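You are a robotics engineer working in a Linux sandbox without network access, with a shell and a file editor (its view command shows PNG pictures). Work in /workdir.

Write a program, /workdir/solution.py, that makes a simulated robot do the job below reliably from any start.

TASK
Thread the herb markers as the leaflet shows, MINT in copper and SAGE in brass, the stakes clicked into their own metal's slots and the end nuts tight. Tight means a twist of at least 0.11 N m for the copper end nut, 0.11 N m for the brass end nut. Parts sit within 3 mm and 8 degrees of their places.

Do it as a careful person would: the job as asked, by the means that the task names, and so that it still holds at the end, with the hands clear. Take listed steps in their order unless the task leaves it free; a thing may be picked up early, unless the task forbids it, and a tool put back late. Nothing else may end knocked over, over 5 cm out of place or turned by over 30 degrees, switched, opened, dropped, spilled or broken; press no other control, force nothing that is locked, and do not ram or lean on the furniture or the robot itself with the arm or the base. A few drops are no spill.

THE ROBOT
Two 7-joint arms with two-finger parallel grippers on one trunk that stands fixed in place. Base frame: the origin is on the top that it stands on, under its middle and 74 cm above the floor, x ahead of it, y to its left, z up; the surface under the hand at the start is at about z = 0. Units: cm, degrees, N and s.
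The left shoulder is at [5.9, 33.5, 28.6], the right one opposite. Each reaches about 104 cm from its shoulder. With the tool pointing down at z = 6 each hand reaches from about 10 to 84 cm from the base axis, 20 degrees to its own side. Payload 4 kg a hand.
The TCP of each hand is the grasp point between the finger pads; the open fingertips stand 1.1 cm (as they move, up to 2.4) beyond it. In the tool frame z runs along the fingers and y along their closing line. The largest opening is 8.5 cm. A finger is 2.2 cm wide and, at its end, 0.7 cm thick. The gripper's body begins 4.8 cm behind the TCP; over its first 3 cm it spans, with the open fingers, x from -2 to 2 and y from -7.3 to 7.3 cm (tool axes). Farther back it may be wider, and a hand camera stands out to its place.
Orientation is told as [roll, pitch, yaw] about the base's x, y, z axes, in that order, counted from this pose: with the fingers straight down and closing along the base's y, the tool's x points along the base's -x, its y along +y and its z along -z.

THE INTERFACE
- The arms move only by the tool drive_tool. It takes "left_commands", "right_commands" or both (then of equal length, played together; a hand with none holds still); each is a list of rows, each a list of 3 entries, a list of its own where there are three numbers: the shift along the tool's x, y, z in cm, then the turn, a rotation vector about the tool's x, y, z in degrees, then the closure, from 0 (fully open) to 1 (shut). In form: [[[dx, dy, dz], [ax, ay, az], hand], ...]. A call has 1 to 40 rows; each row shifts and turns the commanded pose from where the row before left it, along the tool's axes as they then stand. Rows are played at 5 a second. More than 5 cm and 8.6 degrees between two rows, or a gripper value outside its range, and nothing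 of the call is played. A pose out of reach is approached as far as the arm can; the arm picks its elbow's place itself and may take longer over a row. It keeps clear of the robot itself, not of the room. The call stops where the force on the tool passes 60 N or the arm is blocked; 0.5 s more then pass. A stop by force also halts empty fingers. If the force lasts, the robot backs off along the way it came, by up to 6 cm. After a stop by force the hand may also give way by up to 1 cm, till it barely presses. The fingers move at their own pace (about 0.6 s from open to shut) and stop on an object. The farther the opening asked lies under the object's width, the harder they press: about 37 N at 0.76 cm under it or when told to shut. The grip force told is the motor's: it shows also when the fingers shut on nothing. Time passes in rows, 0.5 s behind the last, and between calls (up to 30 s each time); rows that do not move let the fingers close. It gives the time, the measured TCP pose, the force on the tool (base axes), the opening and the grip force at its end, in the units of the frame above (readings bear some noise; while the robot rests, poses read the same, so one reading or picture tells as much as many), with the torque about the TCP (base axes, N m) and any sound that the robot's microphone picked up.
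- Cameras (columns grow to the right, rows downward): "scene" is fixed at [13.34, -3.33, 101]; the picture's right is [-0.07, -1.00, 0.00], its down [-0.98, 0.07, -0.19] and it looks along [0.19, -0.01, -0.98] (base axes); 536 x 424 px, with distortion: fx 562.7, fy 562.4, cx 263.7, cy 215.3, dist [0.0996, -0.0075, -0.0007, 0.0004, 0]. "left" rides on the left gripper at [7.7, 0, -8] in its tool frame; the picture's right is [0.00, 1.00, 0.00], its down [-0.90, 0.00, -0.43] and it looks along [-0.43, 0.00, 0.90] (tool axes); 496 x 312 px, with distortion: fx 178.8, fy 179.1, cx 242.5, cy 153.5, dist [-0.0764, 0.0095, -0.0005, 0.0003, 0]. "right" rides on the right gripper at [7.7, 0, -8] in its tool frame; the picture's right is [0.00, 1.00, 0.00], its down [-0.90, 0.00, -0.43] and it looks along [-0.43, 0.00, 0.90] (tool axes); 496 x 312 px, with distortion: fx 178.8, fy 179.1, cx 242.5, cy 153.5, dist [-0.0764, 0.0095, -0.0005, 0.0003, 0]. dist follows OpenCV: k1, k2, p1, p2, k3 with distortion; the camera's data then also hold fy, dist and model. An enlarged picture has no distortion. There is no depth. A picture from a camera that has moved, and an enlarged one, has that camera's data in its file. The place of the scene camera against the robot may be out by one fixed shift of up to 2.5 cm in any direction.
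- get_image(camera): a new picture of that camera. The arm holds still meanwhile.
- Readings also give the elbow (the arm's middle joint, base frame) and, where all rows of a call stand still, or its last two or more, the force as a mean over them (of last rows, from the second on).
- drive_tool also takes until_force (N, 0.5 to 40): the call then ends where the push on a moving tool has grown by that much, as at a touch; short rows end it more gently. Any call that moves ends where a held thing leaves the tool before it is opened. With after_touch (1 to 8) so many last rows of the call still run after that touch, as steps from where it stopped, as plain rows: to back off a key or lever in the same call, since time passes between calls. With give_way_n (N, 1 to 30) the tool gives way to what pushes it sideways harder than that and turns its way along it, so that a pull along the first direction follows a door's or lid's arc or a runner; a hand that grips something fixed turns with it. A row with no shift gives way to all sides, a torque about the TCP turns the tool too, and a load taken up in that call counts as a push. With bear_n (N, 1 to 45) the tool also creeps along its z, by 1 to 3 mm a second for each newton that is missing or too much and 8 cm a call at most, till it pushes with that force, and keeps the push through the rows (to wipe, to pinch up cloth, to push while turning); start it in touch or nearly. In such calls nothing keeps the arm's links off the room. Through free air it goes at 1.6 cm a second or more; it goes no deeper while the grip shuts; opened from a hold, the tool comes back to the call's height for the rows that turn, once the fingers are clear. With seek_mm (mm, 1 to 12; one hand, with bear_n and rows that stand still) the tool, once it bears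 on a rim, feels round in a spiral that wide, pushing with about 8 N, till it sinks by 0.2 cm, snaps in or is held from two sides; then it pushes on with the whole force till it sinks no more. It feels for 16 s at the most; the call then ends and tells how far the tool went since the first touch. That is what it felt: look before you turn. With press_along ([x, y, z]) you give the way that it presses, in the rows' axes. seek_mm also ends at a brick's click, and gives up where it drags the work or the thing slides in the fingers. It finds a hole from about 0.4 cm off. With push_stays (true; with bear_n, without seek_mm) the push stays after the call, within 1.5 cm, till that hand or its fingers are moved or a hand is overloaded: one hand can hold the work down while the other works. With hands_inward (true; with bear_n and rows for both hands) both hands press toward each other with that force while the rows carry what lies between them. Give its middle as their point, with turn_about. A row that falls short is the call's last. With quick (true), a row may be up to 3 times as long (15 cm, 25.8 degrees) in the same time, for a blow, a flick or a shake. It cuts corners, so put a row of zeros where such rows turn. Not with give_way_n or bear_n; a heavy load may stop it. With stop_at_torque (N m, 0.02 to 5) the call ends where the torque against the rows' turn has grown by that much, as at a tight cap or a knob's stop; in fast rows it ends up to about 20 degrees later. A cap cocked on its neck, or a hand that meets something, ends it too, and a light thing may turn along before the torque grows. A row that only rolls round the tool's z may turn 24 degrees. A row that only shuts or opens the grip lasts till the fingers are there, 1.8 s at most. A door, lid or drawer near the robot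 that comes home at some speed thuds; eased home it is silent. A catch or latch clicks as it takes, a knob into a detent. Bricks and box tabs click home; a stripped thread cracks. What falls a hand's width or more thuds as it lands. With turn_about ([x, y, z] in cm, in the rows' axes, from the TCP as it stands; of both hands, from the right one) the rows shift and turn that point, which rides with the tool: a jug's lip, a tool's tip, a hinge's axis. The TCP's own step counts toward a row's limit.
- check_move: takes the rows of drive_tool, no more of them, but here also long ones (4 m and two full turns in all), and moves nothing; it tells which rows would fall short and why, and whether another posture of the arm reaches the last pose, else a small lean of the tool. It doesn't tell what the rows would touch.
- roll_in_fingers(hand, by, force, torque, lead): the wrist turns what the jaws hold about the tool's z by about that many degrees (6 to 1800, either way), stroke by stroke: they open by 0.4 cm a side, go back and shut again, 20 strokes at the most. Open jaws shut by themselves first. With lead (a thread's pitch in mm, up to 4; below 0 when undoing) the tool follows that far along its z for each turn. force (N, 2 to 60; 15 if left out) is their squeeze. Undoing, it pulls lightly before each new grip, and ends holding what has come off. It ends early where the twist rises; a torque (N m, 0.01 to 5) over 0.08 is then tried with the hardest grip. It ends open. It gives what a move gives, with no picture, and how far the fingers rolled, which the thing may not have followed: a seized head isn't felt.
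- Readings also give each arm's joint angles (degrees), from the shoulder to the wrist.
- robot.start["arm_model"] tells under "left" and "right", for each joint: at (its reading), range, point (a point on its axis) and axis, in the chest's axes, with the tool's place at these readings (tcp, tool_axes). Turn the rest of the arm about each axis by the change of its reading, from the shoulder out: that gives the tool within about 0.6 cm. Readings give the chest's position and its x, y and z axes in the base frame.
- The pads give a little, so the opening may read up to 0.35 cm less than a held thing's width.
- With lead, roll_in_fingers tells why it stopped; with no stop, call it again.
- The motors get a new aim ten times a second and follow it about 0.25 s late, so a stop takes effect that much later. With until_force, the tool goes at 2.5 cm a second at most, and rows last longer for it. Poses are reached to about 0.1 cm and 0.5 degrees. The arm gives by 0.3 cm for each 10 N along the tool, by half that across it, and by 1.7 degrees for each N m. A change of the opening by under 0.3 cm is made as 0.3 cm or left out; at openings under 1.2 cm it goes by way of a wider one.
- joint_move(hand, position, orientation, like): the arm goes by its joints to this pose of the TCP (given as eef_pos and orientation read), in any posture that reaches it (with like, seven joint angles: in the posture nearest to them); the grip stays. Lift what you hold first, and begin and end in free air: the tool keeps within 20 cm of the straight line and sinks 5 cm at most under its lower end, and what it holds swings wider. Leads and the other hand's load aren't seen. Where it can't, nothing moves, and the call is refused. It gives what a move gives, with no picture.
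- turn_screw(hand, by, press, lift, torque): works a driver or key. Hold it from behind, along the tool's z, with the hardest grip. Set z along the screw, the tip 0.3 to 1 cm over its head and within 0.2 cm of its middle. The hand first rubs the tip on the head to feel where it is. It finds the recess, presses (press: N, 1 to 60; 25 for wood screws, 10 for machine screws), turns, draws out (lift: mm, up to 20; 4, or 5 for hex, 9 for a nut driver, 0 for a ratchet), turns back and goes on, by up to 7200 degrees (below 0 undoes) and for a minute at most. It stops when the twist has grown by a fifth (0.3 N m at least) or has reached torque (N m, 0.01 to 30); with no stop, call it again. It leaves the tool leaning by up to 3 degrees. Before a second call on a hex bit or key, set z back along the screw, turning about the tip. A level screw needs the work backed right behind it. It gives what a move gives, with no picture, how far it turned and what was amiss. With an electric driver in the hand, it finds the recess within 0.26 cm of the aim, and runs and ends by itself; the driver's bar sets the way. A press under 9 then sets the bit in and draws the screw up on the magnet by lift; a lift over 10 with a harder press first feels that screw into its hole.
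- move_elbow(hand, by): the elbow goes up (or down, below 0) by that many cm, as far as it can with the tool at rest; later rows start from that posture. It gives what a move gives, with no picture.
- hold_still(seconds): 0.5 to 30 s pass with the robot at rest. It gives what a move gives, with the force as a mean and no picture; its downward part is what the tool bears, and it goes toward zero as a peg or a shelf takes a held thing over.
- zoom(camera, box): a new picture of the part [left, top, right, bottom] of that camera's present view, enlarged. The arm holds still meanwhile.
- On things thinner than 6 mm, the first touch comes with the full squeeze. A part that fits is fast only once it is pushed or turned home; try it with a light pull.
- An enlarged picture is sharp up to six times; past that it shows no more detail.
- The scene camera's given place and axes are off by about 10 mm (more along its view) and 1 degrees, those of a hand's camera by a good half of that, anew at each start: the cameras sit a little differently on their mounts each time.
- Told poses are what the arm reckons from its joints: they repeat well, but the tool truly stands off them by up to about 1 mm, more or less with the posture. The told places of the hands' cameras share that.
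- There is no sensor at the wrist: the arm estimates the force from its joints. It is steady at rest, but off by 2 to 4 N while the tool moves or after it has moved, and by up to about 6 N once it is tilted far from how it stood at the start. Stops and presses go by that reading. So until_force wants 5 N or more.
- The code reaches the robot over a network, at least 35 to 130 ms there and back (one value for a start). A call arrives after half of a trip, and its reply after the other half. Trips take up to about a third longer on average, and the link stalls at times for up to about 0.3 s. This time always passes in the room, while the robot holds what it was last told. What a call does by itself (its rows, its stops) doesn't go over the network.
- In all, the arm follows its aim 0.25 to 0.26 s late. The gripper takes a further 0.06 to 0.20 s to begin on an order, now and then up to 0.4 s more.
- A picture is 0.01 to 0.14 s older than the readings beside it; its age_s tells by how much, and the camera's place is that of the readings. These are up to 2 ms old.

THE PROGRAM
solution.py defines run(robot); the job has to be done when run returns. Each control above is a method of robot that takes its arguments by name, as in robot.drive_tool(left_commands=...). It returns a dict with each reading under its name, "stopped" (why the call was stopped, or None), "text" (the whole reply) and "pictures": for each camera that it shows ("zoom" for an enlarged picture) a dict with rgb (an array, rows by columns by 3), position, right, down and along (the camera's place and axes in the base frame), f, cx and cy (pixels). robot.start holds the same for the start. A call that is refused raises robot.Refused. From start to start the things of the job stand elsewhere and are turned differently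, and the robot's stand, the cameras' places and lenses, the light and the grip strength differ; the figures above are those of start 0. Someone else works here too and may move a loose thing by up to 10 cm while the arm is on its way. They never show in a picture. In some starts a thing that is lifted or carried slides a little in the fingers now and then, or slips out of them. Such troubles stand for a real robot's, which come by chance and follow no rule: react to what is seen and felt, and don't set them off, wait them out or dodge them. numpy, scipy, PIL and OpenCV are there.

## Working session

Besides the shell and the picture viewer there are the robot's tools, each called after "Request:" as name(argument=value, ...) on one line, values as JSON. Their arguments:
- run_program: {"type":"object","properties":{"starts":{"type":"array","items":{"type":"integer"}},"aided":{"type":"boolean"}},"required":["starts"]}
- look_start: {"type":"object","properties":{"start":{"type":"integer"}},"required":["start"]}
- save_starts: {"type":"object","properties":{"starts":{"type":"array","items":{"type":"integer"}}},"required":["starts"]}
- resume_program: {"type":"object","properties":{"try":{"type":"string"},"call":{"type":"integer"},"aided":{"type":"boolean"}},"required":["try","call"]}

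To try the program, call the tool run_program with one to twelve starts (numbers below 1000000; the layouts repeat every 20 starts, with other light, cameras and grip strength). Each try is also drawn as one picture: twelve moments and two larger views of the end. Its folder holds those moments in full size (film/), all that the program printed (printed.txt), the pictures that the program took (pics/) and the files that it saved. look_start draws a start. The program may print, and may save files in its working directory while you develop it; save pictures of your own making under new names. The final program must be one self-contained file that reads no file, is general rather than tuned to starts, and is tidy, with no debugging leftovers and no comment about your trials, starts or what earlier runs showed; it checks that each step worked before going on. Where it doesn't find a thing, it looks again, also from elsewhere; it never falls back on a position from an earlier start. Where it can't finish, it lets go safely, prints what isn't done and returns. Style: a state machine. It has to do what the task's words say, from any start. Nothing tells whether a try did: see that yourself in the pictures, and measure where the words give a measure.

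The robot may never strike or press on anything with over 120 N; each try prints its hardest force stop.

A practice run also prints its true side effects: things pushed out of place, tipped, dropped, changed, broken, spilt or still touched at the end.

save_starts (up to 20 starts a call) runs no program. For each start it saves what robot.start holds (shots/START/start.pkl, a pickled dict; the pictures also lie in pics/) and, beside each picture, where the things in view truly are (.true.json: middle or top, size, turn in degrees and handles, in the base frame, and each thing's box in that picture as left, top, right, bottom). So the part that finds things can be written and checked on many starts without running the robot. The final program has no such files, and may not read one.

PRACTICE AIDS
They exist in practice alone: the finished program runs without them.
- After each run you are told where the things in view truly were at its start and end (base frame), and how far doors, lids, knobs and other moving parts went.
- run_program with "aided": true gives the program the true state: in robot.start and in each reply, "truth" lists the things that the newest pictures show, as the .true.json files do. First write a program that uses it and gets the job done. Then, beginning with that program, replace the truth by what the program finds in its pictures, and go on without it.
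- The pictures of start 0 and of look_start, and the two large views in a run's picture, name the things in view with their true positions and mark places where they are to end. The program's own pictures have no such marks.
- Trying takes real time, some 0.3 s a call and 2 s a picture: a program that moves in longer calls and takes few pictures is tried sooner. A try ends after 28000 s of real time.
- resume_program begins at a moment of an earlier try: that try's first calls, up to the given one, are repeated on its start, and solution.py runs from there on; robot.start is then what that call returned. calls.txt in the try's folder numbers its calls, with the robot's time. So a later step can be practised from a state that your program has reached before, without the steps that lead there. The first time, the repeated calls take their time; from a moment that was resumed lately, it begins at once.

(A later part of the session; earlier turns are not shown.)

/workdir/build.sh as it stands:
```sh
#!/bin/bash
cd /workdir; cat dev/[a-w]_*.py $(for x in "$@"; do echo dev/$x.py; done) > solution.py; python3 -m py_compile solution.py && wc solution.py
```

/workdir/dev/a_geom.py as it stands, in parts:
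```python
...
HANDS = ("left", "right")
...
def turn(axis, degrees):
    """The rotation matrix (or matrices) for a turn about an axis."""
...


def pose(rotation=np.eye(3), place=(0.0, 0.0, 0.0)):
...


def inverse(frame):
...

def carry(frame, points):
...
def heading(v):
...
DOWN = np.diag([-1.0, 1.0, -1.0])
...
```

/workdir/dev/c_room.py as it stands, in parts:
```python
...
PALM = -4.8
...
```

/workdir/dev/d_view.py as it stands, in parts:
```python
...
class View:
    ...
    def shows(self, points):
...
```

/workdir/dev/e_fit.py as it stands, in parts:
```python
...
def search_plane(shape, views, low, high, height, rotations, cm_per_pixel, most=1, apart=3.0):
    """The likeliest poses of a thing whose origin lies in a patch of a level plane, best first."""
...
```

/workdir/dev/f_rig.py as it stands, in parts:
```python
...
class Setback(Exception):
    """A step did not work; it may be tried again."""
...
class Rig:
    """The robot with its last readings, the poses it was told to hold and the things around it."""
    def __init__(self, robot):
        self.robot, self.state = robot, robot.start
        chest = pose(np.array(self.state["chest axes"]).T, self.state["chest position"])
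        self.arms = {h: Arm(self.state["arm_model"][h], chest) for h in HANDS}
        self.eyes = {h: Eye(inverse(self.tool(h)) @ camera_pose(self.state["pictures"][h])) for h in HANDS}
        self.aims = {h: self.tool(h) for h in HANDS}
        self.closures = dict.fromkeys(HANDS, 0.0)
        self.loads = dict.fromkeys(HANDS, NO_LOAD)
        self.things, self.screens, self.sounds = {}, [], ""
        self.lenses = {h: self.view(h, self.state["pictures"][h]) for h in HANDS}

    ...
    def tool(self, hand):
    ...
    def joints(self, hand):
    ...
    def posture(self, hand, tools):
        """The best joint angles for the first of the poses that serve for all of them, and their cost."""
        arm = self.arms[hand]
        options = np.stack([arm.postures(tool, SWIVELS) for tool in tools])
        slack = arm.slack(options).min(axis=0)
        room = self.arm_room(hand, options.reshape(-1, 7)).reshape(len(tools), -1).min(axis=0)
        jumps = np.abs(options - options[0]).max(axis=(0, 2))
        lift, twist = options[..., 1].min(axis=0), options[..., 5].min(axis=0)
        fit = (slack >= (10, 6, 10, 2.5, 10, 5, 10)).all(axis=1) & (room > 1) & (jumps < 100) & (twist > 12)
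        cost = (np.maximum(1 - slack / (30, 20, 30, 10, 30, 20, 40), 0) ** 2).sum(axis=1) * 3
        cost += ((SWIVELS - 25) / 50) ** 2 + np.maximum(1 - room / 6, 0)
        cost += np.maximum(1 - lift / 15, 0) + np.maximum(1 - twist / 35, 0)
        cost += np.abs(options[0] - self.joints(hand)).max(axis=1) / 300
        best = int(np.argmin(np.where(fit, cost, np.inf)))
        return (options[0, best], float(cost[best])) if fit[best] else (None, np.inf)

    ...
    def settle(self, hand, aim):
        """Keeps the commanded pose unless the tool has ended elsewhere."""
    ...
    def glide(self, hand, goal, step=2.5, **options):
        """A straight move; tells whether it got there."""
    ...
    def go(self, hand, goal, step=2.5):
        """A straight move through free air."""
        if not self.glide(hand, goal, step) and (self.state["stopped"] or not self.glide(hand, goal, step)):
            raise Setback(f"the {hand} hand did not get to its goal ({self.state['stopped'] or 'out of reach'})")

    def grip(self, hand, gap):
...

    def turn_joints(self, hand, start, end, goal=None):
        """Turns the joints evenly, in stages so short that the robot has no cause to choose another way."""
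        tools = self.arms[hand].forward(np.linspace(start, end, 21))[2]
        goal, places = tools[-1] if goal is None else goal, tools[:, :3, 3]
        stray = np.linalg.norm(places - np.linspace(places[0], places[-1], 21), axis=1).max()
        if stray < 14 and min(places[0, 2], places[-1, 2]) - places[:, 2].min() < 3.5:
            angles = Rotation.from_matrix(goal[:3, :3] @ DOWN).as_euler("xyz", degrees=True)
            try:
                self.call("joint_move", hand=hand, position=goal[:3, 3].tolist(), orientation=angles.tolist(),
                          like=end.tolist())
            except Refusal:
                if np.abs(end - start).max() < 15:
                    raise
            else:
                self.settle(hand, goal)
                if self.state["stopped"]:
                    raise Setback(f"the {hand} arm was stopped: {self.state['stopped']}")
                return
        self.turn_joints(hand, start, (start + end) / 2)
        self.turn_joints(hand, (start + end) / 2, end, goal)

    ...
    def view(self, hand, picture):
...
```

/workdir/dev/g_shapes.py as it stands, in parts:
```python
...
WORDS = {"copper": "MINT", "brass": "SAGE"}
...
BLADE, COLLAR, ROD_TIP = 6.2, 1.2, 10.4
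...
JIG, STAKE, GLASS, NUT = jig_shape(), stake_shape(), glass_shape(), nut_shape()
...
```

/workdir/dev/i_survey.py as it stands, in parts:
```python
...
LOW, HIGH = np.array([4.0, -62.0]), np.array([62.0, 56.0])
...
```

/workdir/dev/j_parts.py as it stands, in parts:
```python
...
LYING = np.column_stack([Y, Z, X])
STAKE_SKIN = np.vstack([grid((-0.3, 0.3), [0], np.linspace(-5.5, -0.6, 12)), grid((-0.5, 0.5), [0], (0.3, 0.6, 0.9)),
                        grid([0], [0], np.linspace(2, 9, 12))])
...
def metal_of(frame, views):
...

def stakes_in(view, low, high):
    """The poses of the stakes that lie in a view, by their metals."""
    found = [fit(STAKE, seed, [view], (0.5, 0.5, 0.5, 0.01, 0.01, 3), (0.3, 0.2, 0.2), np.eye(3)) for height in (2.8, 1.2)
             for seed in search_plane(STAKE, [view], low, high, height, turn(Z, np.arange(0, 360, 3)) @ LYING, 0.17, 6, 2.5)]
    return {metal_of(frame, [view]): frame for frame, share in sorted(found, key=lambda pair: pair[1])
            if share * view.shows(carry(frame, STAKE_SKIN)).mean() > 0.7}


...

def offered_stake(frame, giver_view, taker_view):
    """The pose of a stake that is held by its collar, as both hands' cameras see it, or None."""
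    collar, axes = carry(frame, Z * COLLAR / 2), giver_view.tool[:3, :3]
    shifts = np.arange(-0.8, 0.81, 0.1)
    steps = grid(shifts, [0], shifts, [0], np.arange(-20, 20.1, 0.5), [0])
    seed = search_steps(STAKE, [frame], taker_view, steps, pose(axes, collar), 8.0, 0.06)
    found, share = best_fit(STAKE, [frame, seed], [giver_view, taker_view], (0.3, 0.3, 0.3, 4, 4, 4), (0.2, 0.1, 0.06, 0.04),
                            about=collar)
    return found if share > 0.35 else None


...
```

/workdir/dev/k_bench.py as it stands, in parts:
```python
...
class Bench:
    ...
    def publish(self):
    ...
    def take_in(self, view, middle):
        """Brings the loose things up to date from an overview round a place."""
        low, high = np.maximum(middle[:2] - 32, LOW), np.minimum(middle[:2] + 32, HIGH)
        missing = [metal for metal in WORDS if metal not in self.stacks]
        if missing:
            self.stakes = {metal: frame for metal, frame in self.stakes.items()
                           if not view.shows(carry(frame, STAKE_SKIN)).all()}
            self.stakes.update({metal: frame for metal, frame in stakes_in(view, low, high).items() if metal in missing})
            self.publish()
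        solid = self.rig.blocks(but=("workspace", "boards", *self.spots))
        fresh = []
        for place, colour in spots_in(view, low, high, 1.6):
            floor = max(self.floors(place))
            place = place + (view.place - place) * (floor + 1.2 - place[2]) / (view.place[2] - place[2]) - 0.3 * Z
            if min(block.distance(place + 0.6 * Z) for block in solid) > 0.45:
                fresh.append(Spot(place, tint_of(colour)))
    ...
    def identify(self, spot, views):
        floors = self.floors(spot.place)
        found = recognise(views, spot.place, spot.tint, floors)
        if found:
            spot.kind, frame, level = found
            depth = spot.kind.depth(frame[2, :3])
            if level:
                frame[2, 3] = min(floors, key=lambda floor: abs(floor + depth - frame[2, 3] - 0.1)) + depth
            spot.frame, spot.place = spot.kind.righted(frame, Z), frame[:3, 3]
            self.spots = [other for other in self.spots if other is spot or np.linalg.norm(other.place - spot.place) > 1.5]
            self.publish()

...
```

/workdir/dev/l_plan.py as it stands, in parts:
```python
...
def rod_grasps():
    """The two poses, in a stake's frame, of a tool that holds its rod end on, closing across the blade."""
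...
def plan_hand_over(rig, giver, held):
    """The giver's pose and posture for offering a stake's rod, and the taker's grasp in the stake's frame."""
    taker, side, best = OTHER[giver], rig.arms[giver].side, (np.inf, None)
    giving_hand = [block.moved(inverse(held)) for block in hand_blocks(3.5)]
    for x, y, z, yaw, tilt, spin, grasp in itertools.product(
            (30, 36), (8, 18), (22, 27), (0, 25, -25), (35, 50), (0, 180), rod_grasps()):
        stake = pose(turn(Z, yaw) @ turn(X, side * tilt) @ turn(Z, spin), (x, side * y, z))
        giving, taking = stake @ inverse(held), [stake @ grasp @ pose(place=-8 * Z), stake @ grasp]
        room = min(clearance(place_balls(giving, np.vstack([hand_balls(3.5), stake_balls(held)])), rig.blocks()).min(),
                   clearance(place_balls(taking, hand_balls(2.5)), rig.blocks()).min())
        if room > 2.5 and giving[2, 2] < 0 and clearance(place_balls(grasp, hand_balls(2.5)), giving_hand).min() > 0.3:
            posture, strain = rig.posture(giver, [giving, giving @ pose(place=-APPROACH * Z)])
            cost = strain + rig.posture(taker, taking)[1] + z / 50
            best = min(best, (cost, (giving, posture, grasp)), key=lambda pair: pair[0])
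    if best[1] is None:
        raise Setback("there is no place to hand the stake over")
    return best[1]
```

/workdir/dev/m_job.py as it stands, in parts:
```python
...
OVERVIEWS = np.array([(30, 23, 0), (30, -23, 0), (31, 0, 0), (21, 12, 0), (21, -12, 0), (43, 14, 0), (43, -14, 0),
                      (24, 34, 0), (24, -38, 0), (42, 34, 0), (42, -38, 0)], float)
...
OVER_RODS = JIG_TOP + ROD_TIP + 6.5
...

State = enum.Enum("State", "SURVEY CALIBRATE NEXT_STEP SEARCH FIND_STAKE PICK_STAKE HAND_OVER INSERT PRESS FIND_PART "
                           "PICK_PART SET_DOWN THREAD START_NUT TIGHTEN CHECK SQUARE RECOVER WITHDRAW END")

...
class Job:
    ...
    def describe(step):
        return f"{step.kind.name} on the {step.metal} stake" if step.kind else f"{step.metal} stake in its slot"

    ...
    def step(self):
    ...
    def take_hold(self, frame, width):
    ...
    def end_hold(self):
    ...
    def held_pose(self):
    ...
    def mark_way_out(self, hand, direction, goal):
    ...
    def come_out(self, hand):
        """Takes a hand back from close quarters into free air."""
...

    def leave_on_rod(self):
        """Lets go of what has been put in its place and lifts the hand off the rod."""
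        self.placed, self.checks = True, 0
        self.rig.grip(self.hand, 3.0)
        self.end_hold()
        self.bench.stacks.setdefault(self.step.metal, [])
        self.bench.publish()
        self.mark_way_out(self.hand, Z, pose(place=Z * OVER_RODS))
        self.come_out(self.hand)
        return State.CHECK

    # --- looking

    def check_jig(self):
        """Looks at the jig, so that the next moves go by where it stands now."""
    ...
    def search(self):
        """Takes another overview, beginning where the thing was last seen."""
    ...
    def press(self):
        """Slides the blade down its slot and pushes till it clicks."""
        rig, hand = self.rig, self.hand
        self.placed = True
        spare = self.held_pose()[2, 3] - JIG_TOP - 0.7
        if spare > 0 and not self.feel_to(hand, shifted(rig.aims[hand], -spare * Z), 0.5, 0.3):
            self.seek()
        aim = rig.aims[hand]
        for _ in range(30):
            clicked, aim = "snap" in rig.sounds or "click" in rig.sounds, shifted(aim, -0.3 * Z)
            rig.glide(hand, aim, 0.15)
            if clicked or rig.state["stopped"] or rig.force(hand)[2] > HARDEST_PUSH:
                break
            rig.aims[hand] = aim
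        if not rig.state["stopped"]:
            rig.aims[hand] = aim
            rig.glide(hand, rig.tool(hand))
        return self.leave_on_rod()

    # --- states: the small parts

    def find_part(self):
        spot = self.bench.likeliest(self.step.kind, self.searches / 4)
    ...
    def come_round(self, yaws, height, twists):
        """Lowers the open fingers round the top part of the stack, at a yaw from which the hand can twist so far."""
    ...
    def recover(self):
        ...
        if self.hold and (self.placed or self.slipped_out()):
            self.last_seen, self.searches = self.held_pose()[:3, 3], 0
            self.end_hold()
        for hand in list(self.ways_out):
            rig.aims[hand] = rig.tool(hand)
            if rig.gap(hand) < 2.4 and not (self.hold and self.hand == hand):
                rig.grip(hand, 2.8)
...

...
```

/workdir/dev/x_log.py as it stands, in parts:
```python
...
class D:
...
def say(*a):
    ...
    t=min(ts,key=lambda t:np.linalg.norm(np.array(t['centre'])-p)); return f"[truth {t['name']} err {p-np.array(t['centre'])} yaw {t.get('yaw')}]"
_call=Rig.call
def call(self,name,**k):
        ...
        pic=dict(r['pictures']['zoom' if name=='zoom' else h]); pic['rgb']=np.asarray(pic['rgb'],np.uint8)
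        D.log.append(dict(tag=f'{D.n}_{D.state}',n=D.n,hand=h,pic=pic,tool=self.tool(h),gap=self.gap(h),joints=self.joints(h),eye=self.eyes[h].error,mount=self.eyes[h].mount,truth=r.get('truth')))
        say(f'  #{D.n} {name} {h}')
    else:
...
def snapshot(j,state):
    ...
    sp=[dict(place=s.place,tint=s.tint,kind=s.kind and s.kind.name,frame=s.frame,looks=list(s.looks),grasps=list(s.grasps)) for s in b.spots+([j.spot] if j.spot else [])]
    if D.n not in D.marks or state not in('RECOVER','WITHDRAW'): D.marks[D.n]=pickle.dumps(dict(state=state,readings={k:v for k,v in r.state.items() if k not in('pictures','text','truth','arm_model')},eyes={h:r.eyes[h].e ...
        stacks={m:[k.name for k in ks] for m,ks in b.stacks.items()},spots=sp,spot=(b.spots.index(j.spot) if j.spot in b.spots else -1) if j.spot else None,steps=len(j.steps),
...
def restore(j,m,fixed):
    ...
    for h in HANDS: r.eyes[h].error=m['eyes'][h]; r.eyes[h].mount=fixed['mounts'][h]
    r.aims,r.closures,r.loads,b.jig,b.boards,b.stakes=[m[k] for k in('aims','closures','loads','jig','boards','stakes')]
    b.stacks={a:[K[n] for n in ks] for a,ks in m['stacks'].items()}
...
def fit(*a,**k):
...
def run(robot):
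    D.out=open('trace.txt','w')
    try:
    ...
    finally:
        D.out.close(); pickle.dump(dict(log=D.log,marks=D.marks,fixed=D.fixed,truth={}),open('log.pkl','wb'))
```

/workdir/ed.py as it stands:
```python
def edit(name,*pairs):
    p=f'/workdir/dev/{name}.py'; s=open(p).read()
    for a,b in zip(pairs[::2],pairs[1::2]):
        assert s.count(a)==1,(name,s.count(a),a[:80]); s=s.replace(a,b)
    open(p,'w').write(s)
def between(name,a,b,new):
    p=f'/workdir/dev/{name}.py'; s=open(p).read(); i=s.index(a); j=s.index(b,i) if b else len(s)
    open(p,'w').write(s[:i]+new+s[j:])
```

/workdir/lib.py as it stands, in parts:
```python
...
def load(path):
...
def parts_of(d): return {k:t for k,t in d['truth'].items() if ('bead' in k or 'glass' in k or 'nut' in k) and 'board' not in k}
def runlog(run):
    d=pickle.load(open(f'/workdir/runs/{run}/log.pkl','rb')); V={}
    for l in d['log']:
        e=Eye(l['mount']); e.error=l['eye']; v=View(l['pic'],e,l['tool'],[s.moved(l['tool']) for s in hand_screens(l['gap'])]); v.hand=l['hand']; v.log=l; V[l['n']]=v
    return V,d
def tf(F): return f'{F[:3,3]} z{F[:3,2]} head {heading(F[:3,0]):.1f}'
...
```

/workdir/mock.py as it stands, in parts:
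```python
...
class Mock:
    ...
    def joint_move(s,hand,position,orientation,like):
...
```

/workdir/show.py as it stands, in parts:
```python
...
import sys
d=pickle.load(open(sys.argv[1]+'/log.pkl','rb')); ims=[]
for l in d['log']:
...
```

```bash
cd /workdir && cat > e2.py <<'E'
from ed import *
edit('x_log',"        D.log.append(dict(tag","        flush(); D.log.append(dict(tag",
"_call=Rig.call","def flush():\n    for l in D.log: pickle.dump(l,D.stream)\n    D.log.clear(); D.stream.flush()\n_call=Rig.call",
"    D.out=open('trace.txt','w')","    D.out=open('trace.txt','w'); D.stream=open('stream.pkl','wb')",
"D.out.close(); pickle.dump(","flush(); say('peak MB',__import__('resource').getrusage(0).ru_maxrss//1000,'cpu',round(time.process_time())); D.out.close(); pickle.dump(",
"r.aims,r.closures,r.loads,b.jig","r.met=m.get('met',r.met); r.aims,r.closures,r.loads,b.jig","aims=r.aims,","met=r.met,aims=r.aims,")
edit('f_rig','''        self.things, self.screens, self.sounds = {}, [], ""
''','''        self.met = {h: [] for h in HANDS}
        self.things, self.screens, self.sounds = {}, [], ""
''',
'''        best = int(np.argmin(np.where(fit, cost, np.inf)))
''','''        cost += sum(3 * (np.abs(options - joints)[..., :6].max(axis=2).min(axis=0) < 20) for joints in self.met[hand])
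        best = int(np.argmin(np.where(fit, cost, np.inf)))
''',
'''        """A straight move through free air."""
        if not self.glide(hand, goal, step) and (self.state["stopped"] or not self.glide(hand, goal, step)):
            raise Setback(f"the {hand} hand did not get to its goal ({self.state['stopped'] or 'out of reach'})")
''','''        """A straight move through free air; if the arm meets something, it goes back and shuns that posture."""
        start = self.aims[hand]
        if not self.glide(hand, goal, step) and (self.state["stopped"] or not self.glide(hand, goal, step)):
            reason = self.state["stopped"] or "out of reach"
            self.met[hand].append(self.joints(hand))
            self.glide(hand, start, step)
            raise Setback(f"the {hand} hand did not get to its goal: {reason}")
''',
'''            angles = Rotation.from_matrix(goal[:3, :3] @ DOWN).as_euler("xyz", degrees=True)
            try:
                self.call("joint_move", hand=hand, position=goal[:3, 3].tolist(), orientation=angles.tolist(),
                          like=end.tolist())
            except Refusal:
                if np.abs(end - start).max() < 15:
                    raise
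            else:
                self.settle(hand, goal)
                if self.state["stopped"]:
                    raise Setback(f"the {hand} arm was stopped: {self.state['stopped']}")
                return
''','''            try:
                reason = self.joint_move(hand, goal, end)
            except Refusal:
                if np.abs(end - start).max() < 15:
                    raise
            else:
                if not reason:
                    return
                self.met[hand] += [self.joints(hand), end]
                self.joint_move(hand, tools[0], start)
                raise Setback(f"the {hand} arm did not get to its goal: {reason}")
''',
'''    def turn_joints(self, hand, start, end, goal=None):''','''    def joint_move(self, hand, goal, posture):
        """Gives the reason if the move was stopped."""
        angles = Rotation.from_matrix(goal[:3, :3] @ DOWN).as_euler("xyz", degrees=True)
        self.call("joint_move", hand=hand, position=goal[:3, 3].tolist(), orientation=angles.tolist(), like=posture.tolist())
        self.settle(hand, goal)
        return self.state["stopped"]

    def turn_joints(self, hand, start, end, goal=None):''')
edit('l_plan','''    for x, y, z, yaw, tilt, spin, grasp in itertools.product(
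            (30, 36), (8, 18), (22, 27), (0, 25, -25), (35, 50), (0, 180), rod_grasps()):''',
'''    spins = np.array([0, 180]) - heading(held[1, :3])
    for x, y, z, yaw, tilt, spin, grasp in itertools.product(
            (30, 36), (8, 18), (22, 27), (0, 25, -25), (35, 50), spins, rod_grasps()):''')
between('j_parts','def stakes_in','def offered_stake','''def lying_stakes(views, low, high, height, yaws, cm_per_pixel, most):
    """Likely poses of stakes at a height. On the rails their blades lie flat; lower down they may have rolled."""
    spins = (0,) if height > 2.5 else (0, 60, 120)
    return [seed for spin in spins for seed in search_plane(
        STAKE, views, low, high, height, turn(Z, yaws) @ LYING @ turn(Z, spin), cm_per_pixel, most, 2.5)]


def stakes_in(view, low, high, wanted):
    """The poses of the stakes that lie in a view, by their metals."""
    stakes = {}
    for height in (2.8, 1.2):
        if not set(wanted) <= set(stakes):
            found = [fit(STAKE, seed, [view], (0.5, 0.5, 0.5, 0.01, 0.01, 3), (0.3, 0.2, 0.2), np.eye(3))
                     for seed in lying_stakes([view], low, high, height, np.arange(0, 360, 3), 0.17, 5)]
            for frame, share in sorted(found, key=lambda pair: -pair[1]):
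                if share * view.shows(carry(frame, STAKE_SKIN)).mean() > 0.7:
                    stakes.setdefault(metal_of(frame, [view]), frame)
    return {metal: frame for metal, frame in stakes.items() if metal in wanted}


def locate_stake(metal, guess, views):
    """The exact pose of a lying stake from close views, or None."""
    yaws, middle = heading(guess[:3, 2]) + np.arange(-6, 6.1, 1.5), guess[:2, 3]
    found = [fit(STAKE, seed, views, (0.5, 1, 0.5, 6, 3, 15), (0.3, 0.2, 0.1, 0.05)) for height in (2.8, 1.7, 0.9)
             for seed in lying_stakes(views, middle - 11, middle + 11, height, yaws, 0.1, 2)]
    found = [(frame, share) for frame, share in found if share > 0.45 and metal_of(frame, views) == metal]
    return max(found, key=lambda pair: pair[1])[0] if found else None


''')
edit('k_bench','''            self.stakes.update({metal: frame for metal, frame in stakes_in(view, low, high).items() if metal in missing})''',
'''            self.stakes.update(stakes_in(view, low, high, [metal for metal in missing if metal not in self.stakes]))''')
edit('m_job','''INSERT PRESS FIND_PART "
                           "PICK_PART''','''INSERT PRESS "
                           "RETAKE FIND_PART PICK_PART''',''' SQUARE RECOVER WITHDRAW END")''',''' SQUARE RECOVER "
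                           "WITHDRAW END")''',
'''    # --- states: the small parts
''','''    def retake(self):
        """Takes hold of the rod of a stake that stands in its slot but is not home."""
        self.misses += 1
        height = self.on_rod[2, 3] + ROD_TIP + PALM + 0.6
        self.come_round(heading(self.bench.jig[:3, 0]) + np.array([0, 180]), height, [])
        if not 0.3 < self.rig.grip(self.hand, 0) < 0.7:
            raise Setback("the fingers did not close on the rod")
        self.take_hold(inverse(self.rig.tool(self.hand)) @ self.on_rod, 0.48)
        self.rig.sounds = ""
        return State.PRESS

    # --- states: the small parts
''',
'''                return State.CHECK
            self.placed = self.tight = False
''','''                return State.CHECK
            if self.on_rod is not None and not kind and self.misses < 4:
                return State.RETAKE
            self.placed = self.tight = False
''',
'''            self.last_seen, self.searches = self.held_pose()[:3, 3], 0
            self.end_hold()
''','''            self.last_seen, self.searches = self.held_pose()[:3, 3], 0
            self.end_hold()
            if self.failed in (State.INSERT, State.THREAD) and self.hand in self.ways_out:
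                self.mark_placed()
''',
'''        self.placed, self.checks = True, 0
        self.rig.grip(self.hand, 3.0)
        self.end_hold()
        self.bench.stacks.setdefault(self.step.metal, [])
        self.bench.publish()
        self.mark_way_out(self.hand, Z, pose(place=Z * OVER_RODS))
        self.come_out(self.hand)
''','''        self.mark_placed()
        self.rig.grip(self.hand, 3.0)
        self.end_hold()
        self.come_out(self.hand)
''',
'''    def leave_on_rod(self):''','''    def mark_placed(self):
        """From here on the thing counts as being on its rod or in its slot, till a check shows otherwise."""
        self.placed, self.checks = True, 0
        self.bench.stacks.setdefault(self.step.metal, [])
        self.bench.publish()
        self.mark_way_out(self.hand, Z, pose(place=Z * OVER_RODS))

    def leave_on_rod(self):''',
'''        self.placed = True
        spare =''','''        self.mark_placed()
        spare =''','''        self.placed = True
        down =''','''        self.mark_placed()
        down =''')
E
python3 e2.py; python3 - <<'E'
import re
s=open('/workdir/lib.py').read()
s=s.replace("def runlog(run):\n    d=pickle.load(open(f'/workdir/runs/{run}/log.pkl','rb')); V={}\n    for l in d['log']:\n","""def readlog(run):
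    p=f'/workdir/runs/{run}/'; d=pickle.load(open(p+'log.pkl','rb')) if os.path.exists(p+'log.pkl') else dict(log=[])
    if os.path.exists(p+'stream.pkl'):
        f=open(p+'stream.pkl','rb')
        try:
            while 1: d['log'].append(pickle.load(f))
        except (EOFError,pickle.UnpicklingError): pass
    return d
def runlog(run,only=None):
    d=readlog(run); V={}
    for l in d['log']:
        if only is not None and l['n'] not in only: continue
""")
open('/workdir/lib.py','w').write(s)
s=open('/workdir/show.py').read().replace("pickle.load(open(sys.argv[1]+'/log.pkl','rb'))","readlog(os.path.basename(sys.argv[1]))"); open('/workdir/show.py','w').write(s)
E
cat > t41.py <<'E'
from lib import *
import time
for run in ('019_start4','017_start0','017_start3'):
    V,d=runlog(run,(3,7,11)); 
    E={l['hand']:l['eye'] for l in d['log']}
    for n,mid in zip((3,7,11),OVERVIEWS):
        v=V[n]; v.eye.error=E[v.hand]; t=time.time(); r=stakes_in(v,np.maximum(mid[:2]-32,LOW),np.minimum(mid[:2]+32,HIGH),list(WORDS)); print(run,n,{k:tf(f) for k,f in r.items()},round(time.time()-t,1))
E
python3 t41.py; ./build.sh x_log; python3 t30.py
```

```text
019_start4 3 {} 5.4
019_start4 7 {'copper': '[ 26.3  -25.15   2.63] z[ 1. -0.  0.] head 90.0', 'brass': '[ 26.29 -30.67   2.65] z[ 1. -0. -0.] head 89.9'} 1.4
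019_start4 11 {'copper': '[ 26.07 -25.27   2.56] z[ 1.  0. -0.] head 90.2', 'brass': '[ 26.08 -30.69   2.67] z[ 1.  0. -0.] head 90.1'} 1.2
017_start0 3 {} 5.5
017_start0 7 {'brass': '[ 36.05 -29.08   2.86] z[ 1.   -0.01 -0.  ] head 89.6', 'copper': '[ 36.08 -23.58   2.8 ] z[ 1. -0. -0.] head 89.9'} 1.3
017_start0 11 {'copper': '[ 36.03 -23.25   2.41] z[ 1.  0. -0.] head 90.2', 'brass': '[ 36.11 -28.59   2.42] z[ 1. -0. -0.] head 89.8'} 1.2
017_start3 3 {} 5.5
017_start3 7 {'copper': '[ 30.84 -18.52   2.82] z[ 1.  0. -0.] head 90.0', 'brass': '[ 30.83 -24.01   2.81] z[ 1.  0. -0.] head 90.0'} 1.3
017_start3 11 {'copper': '[ 30.84 -18.48   2.64] z[ 1. -0. -0.] head 89.9', 'brass': '[ 30.84 -24.     2.62] z[ 1.  0. -0.] head 90.0'} 1.1
  2372  14250 120976 solution.py
unused local step in rectangle
unused local corners in rectangle
unused local xy in edge_maps
unused local clear in edge_maps
unused local row in search_steps
unused local shape in fit
unused local reach in fit
unused local at in misses
unused local chest in __init__
unused local tool in robot_blocks
unused local but in blocks
unused local distance in take_vantage
unused local lean in take_vantage
unused local around in take_vantage
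unused local yaw in take_vantage
unused local yaws in settle_eye
unused local frame in lambda
unused local half_x in find_board
unused local half_y in find_board
unused local wide in spots_in
unused local rows in spots_in
unused local columns in spots_in
unused local letters in read_cube
unused local point in tint_at
unused local band in tint_at
unused local step in tiltings
unused local shape in seeds
unused local rotations in seeds
unused local rise in seeds
unused local most in seeds
unused local frame in metal_of
unused local views in lying_stakes
unused local low in lying_stakes
unused local high in lying_stakes
unused local yaws in lying_stakes
unused local cm_per_pixel in lying_stakes
unused local most in lying_stakes
unused local metal in locate_stake
unused local views in locate_stake
unused local yaws in locate_stake
unused local middle in locate_stake
unused local self in board_blocks
unused local spare in board_blocks
unused local flat in edge_distance
unused local patience in likeliest
unused local spot in remove
unused local heights in plan_set_down
unused local place in plan_set_down
unused local first in look_in_stereo
unused local height in come_round
unused local c0 in call
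unused local jig in lambda
unused local v in lambda
unused local t in lambda
unused local v in lambda
unused local a in lambda
unused local a in lambda
unused local v in lambda
unused local a in lambda
unused local m in lambda
unused local v in lambda
unused local v in lambda
unused local a in lambda
unused local rig in lambda
unused local s in lambda
unused local v in lambda
unused local r in lambda
unused local v in lambda
unused local m in lambda
unused local r in lambda
unused local a in lambda
unused globals ['Step', '_', 'pattern', 'run']
```

```bash
cd /workdir && sed -i 's/print("unused local"/0 and print("unused local"/; s/print(.unused local./0 and print("unused local"/' t30.py; python3 t30.py | tail -3; cat > summ.py <<'E'
# summ.py NNN : compact story of each try
import sys,glob,re
for p in sorted(glob.glob(f'/workdir/runs/{sys.argv[1]}_start*/trace.txt'),key=lambda p:int(re.search(r'start(\d+)',p)[1])):
    L=open(p).read().split('\n'); out=[]; cur=''; n=0
    for l in L:
        m=re.match(r'== (\w+) after #(\d+) t=(\d+) : ?(.*)',l)
        if m:
            st,n=m[1],m[2]
            if st=='NEXT_STEP': out.append(' |'+(m[4].split(' on ')[0].replace(' bead','').replace(' stake in its slot','St').replace(' end nut','Nut').replace('copper','Cu').replace('brass','Br').replace('glass','gl')))
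            elif st in('SEARCH','SET_DOWN','SQUARE','RETAKE'): out.append(f' {st.lower()}@{n}')
            elif st=='CHECK' and cur=='CHECK': out.append(f' recheck@{n}')
            cur=st
        elif 'SETBACK' in l: out.append(f'\n   [{cur}@{n}: {l.strip()[8:90]}]')
        elif 'seek_mm' in l: out.append(' seek'+(re.search(r'first touch: (\[.*?\])',l) or [0,'?'])[1].replace(' ',''))
        elif 'recognise' in l and '-> None' in l: out.append(f' unrec@{n}')
        elif 'leant' in l or 'thud' in l or 'crack' in l or 'left the' in l: out.append(f'\n   <{l.split()[0]} {l[l.index("F["):][15:130]}>')
        elif l.startswith(('Traceback','peak')) or 'Error' in l: out.append('\n   '+l[:150])
        elif re.search(r'(in_fingers|hanging_stake|offered_stake|on_axis):.*None',l): out.append(f' {l.split(":")[0].strip()}None@{n}')
    print(p.split('/')[-2]+':'+''.join(out))
E
python3 summ.py 019 | cut -c1-600 | grep -v "SET_DOWN@\|CALIBRATE@\|WITHDRAW@"
```

```text
unused globals ['Step', '_', 'pattern', 'run']
019_start0:
019_start3:
019_start4: |CuSt seek[0.0,0.04,-6.27] |BrSt seek[0.02,0.07,-6.28] |gl set_down@138 |gl set_down@189 |E |T |G set_down@278 |N |A |I set_down@369 |S set_down@412 |M |CuNut seek[0.62,-0.64,-0.04] |BrNut set_down@516
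   <#520  ] the right forearm leant on something, up to 35 N | stops so far: 1 | stopped in row 2 (right hand): the arm was >
   <#521 8] the right forearm leant on something, up to 6 N | stops so far: 1> set_down@521
   <#524 7] the right forearm leant on something, up to 68 N | hardest press of base, trunk or arm so far: 61 N | stops so f>
   <#525 8] the right forearm leant on something, up to 5 N | hardest press of base, trunk or arm so far: 61 N | stops so fa> set_down@525
   <#526 8] the right wrist leant on something, up to 68 N | hardest press of base, trunk or arm so far: 68 N | stops so far>
   <#527  ] the right wrist leant on something, up to 78 N | hardest press of base, trunk or arm so far: 72 N | stops so far>
   <#528 4] the right wrist leant on something, up to 65 N | hardest press of base, trunk or arm so far: 72 N | stops so far>
   <#529 5] the right wrist leant on something, up to 67 N | hardest press of base, trunk or arm so far: 72 N | stops so far>
   <#530 8] the right wrist leant on something, up to 67 N | hardest press of base, trunk or arm so far: 72 N | stops so far>
   <#531 7] the right wrist leant on something, up to 65 N | hardest press of base, trunk or arm so far: 72 N | stops so far>
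   <#532 5] the right wrist leant on something, up to 62 N | hardest press of base, trunk or arm so far: 72 N | stops so far>
   <#533 5] the right wrist leant on something, up to 62 N | hardest press of base, trunk or arm so far: 72 N | stops so far>
   <#534 7] the right wrist leant on something, up to 65 N | hardest press of base, trunk or arm so far: 72 N | stops so far>
   <#535 8] the right wrist leant on something, up to 64 N | hardest press of base, trunk or arm so far: 72 N | stops so far>
   <#536 1] the right wrist leant on something, up to 64 N | hardest press of base, trunk or arm so far: 72 N | stops so far>
   <#537  ] the right wrist leant on something, up to 65 N | hardest press of base, trunk or arm so far: 72 N | stops so far>
   <#538 8] the right wrist leant on something, up to 64 N | hardest press of base, trunk or arm so far: 72 N | stops so far>
   <#539 4] the right wrist leant on something, up to 61 N | hardest press of base, trunk or arm so far: 72 N | stops so far>
019_start6:
```

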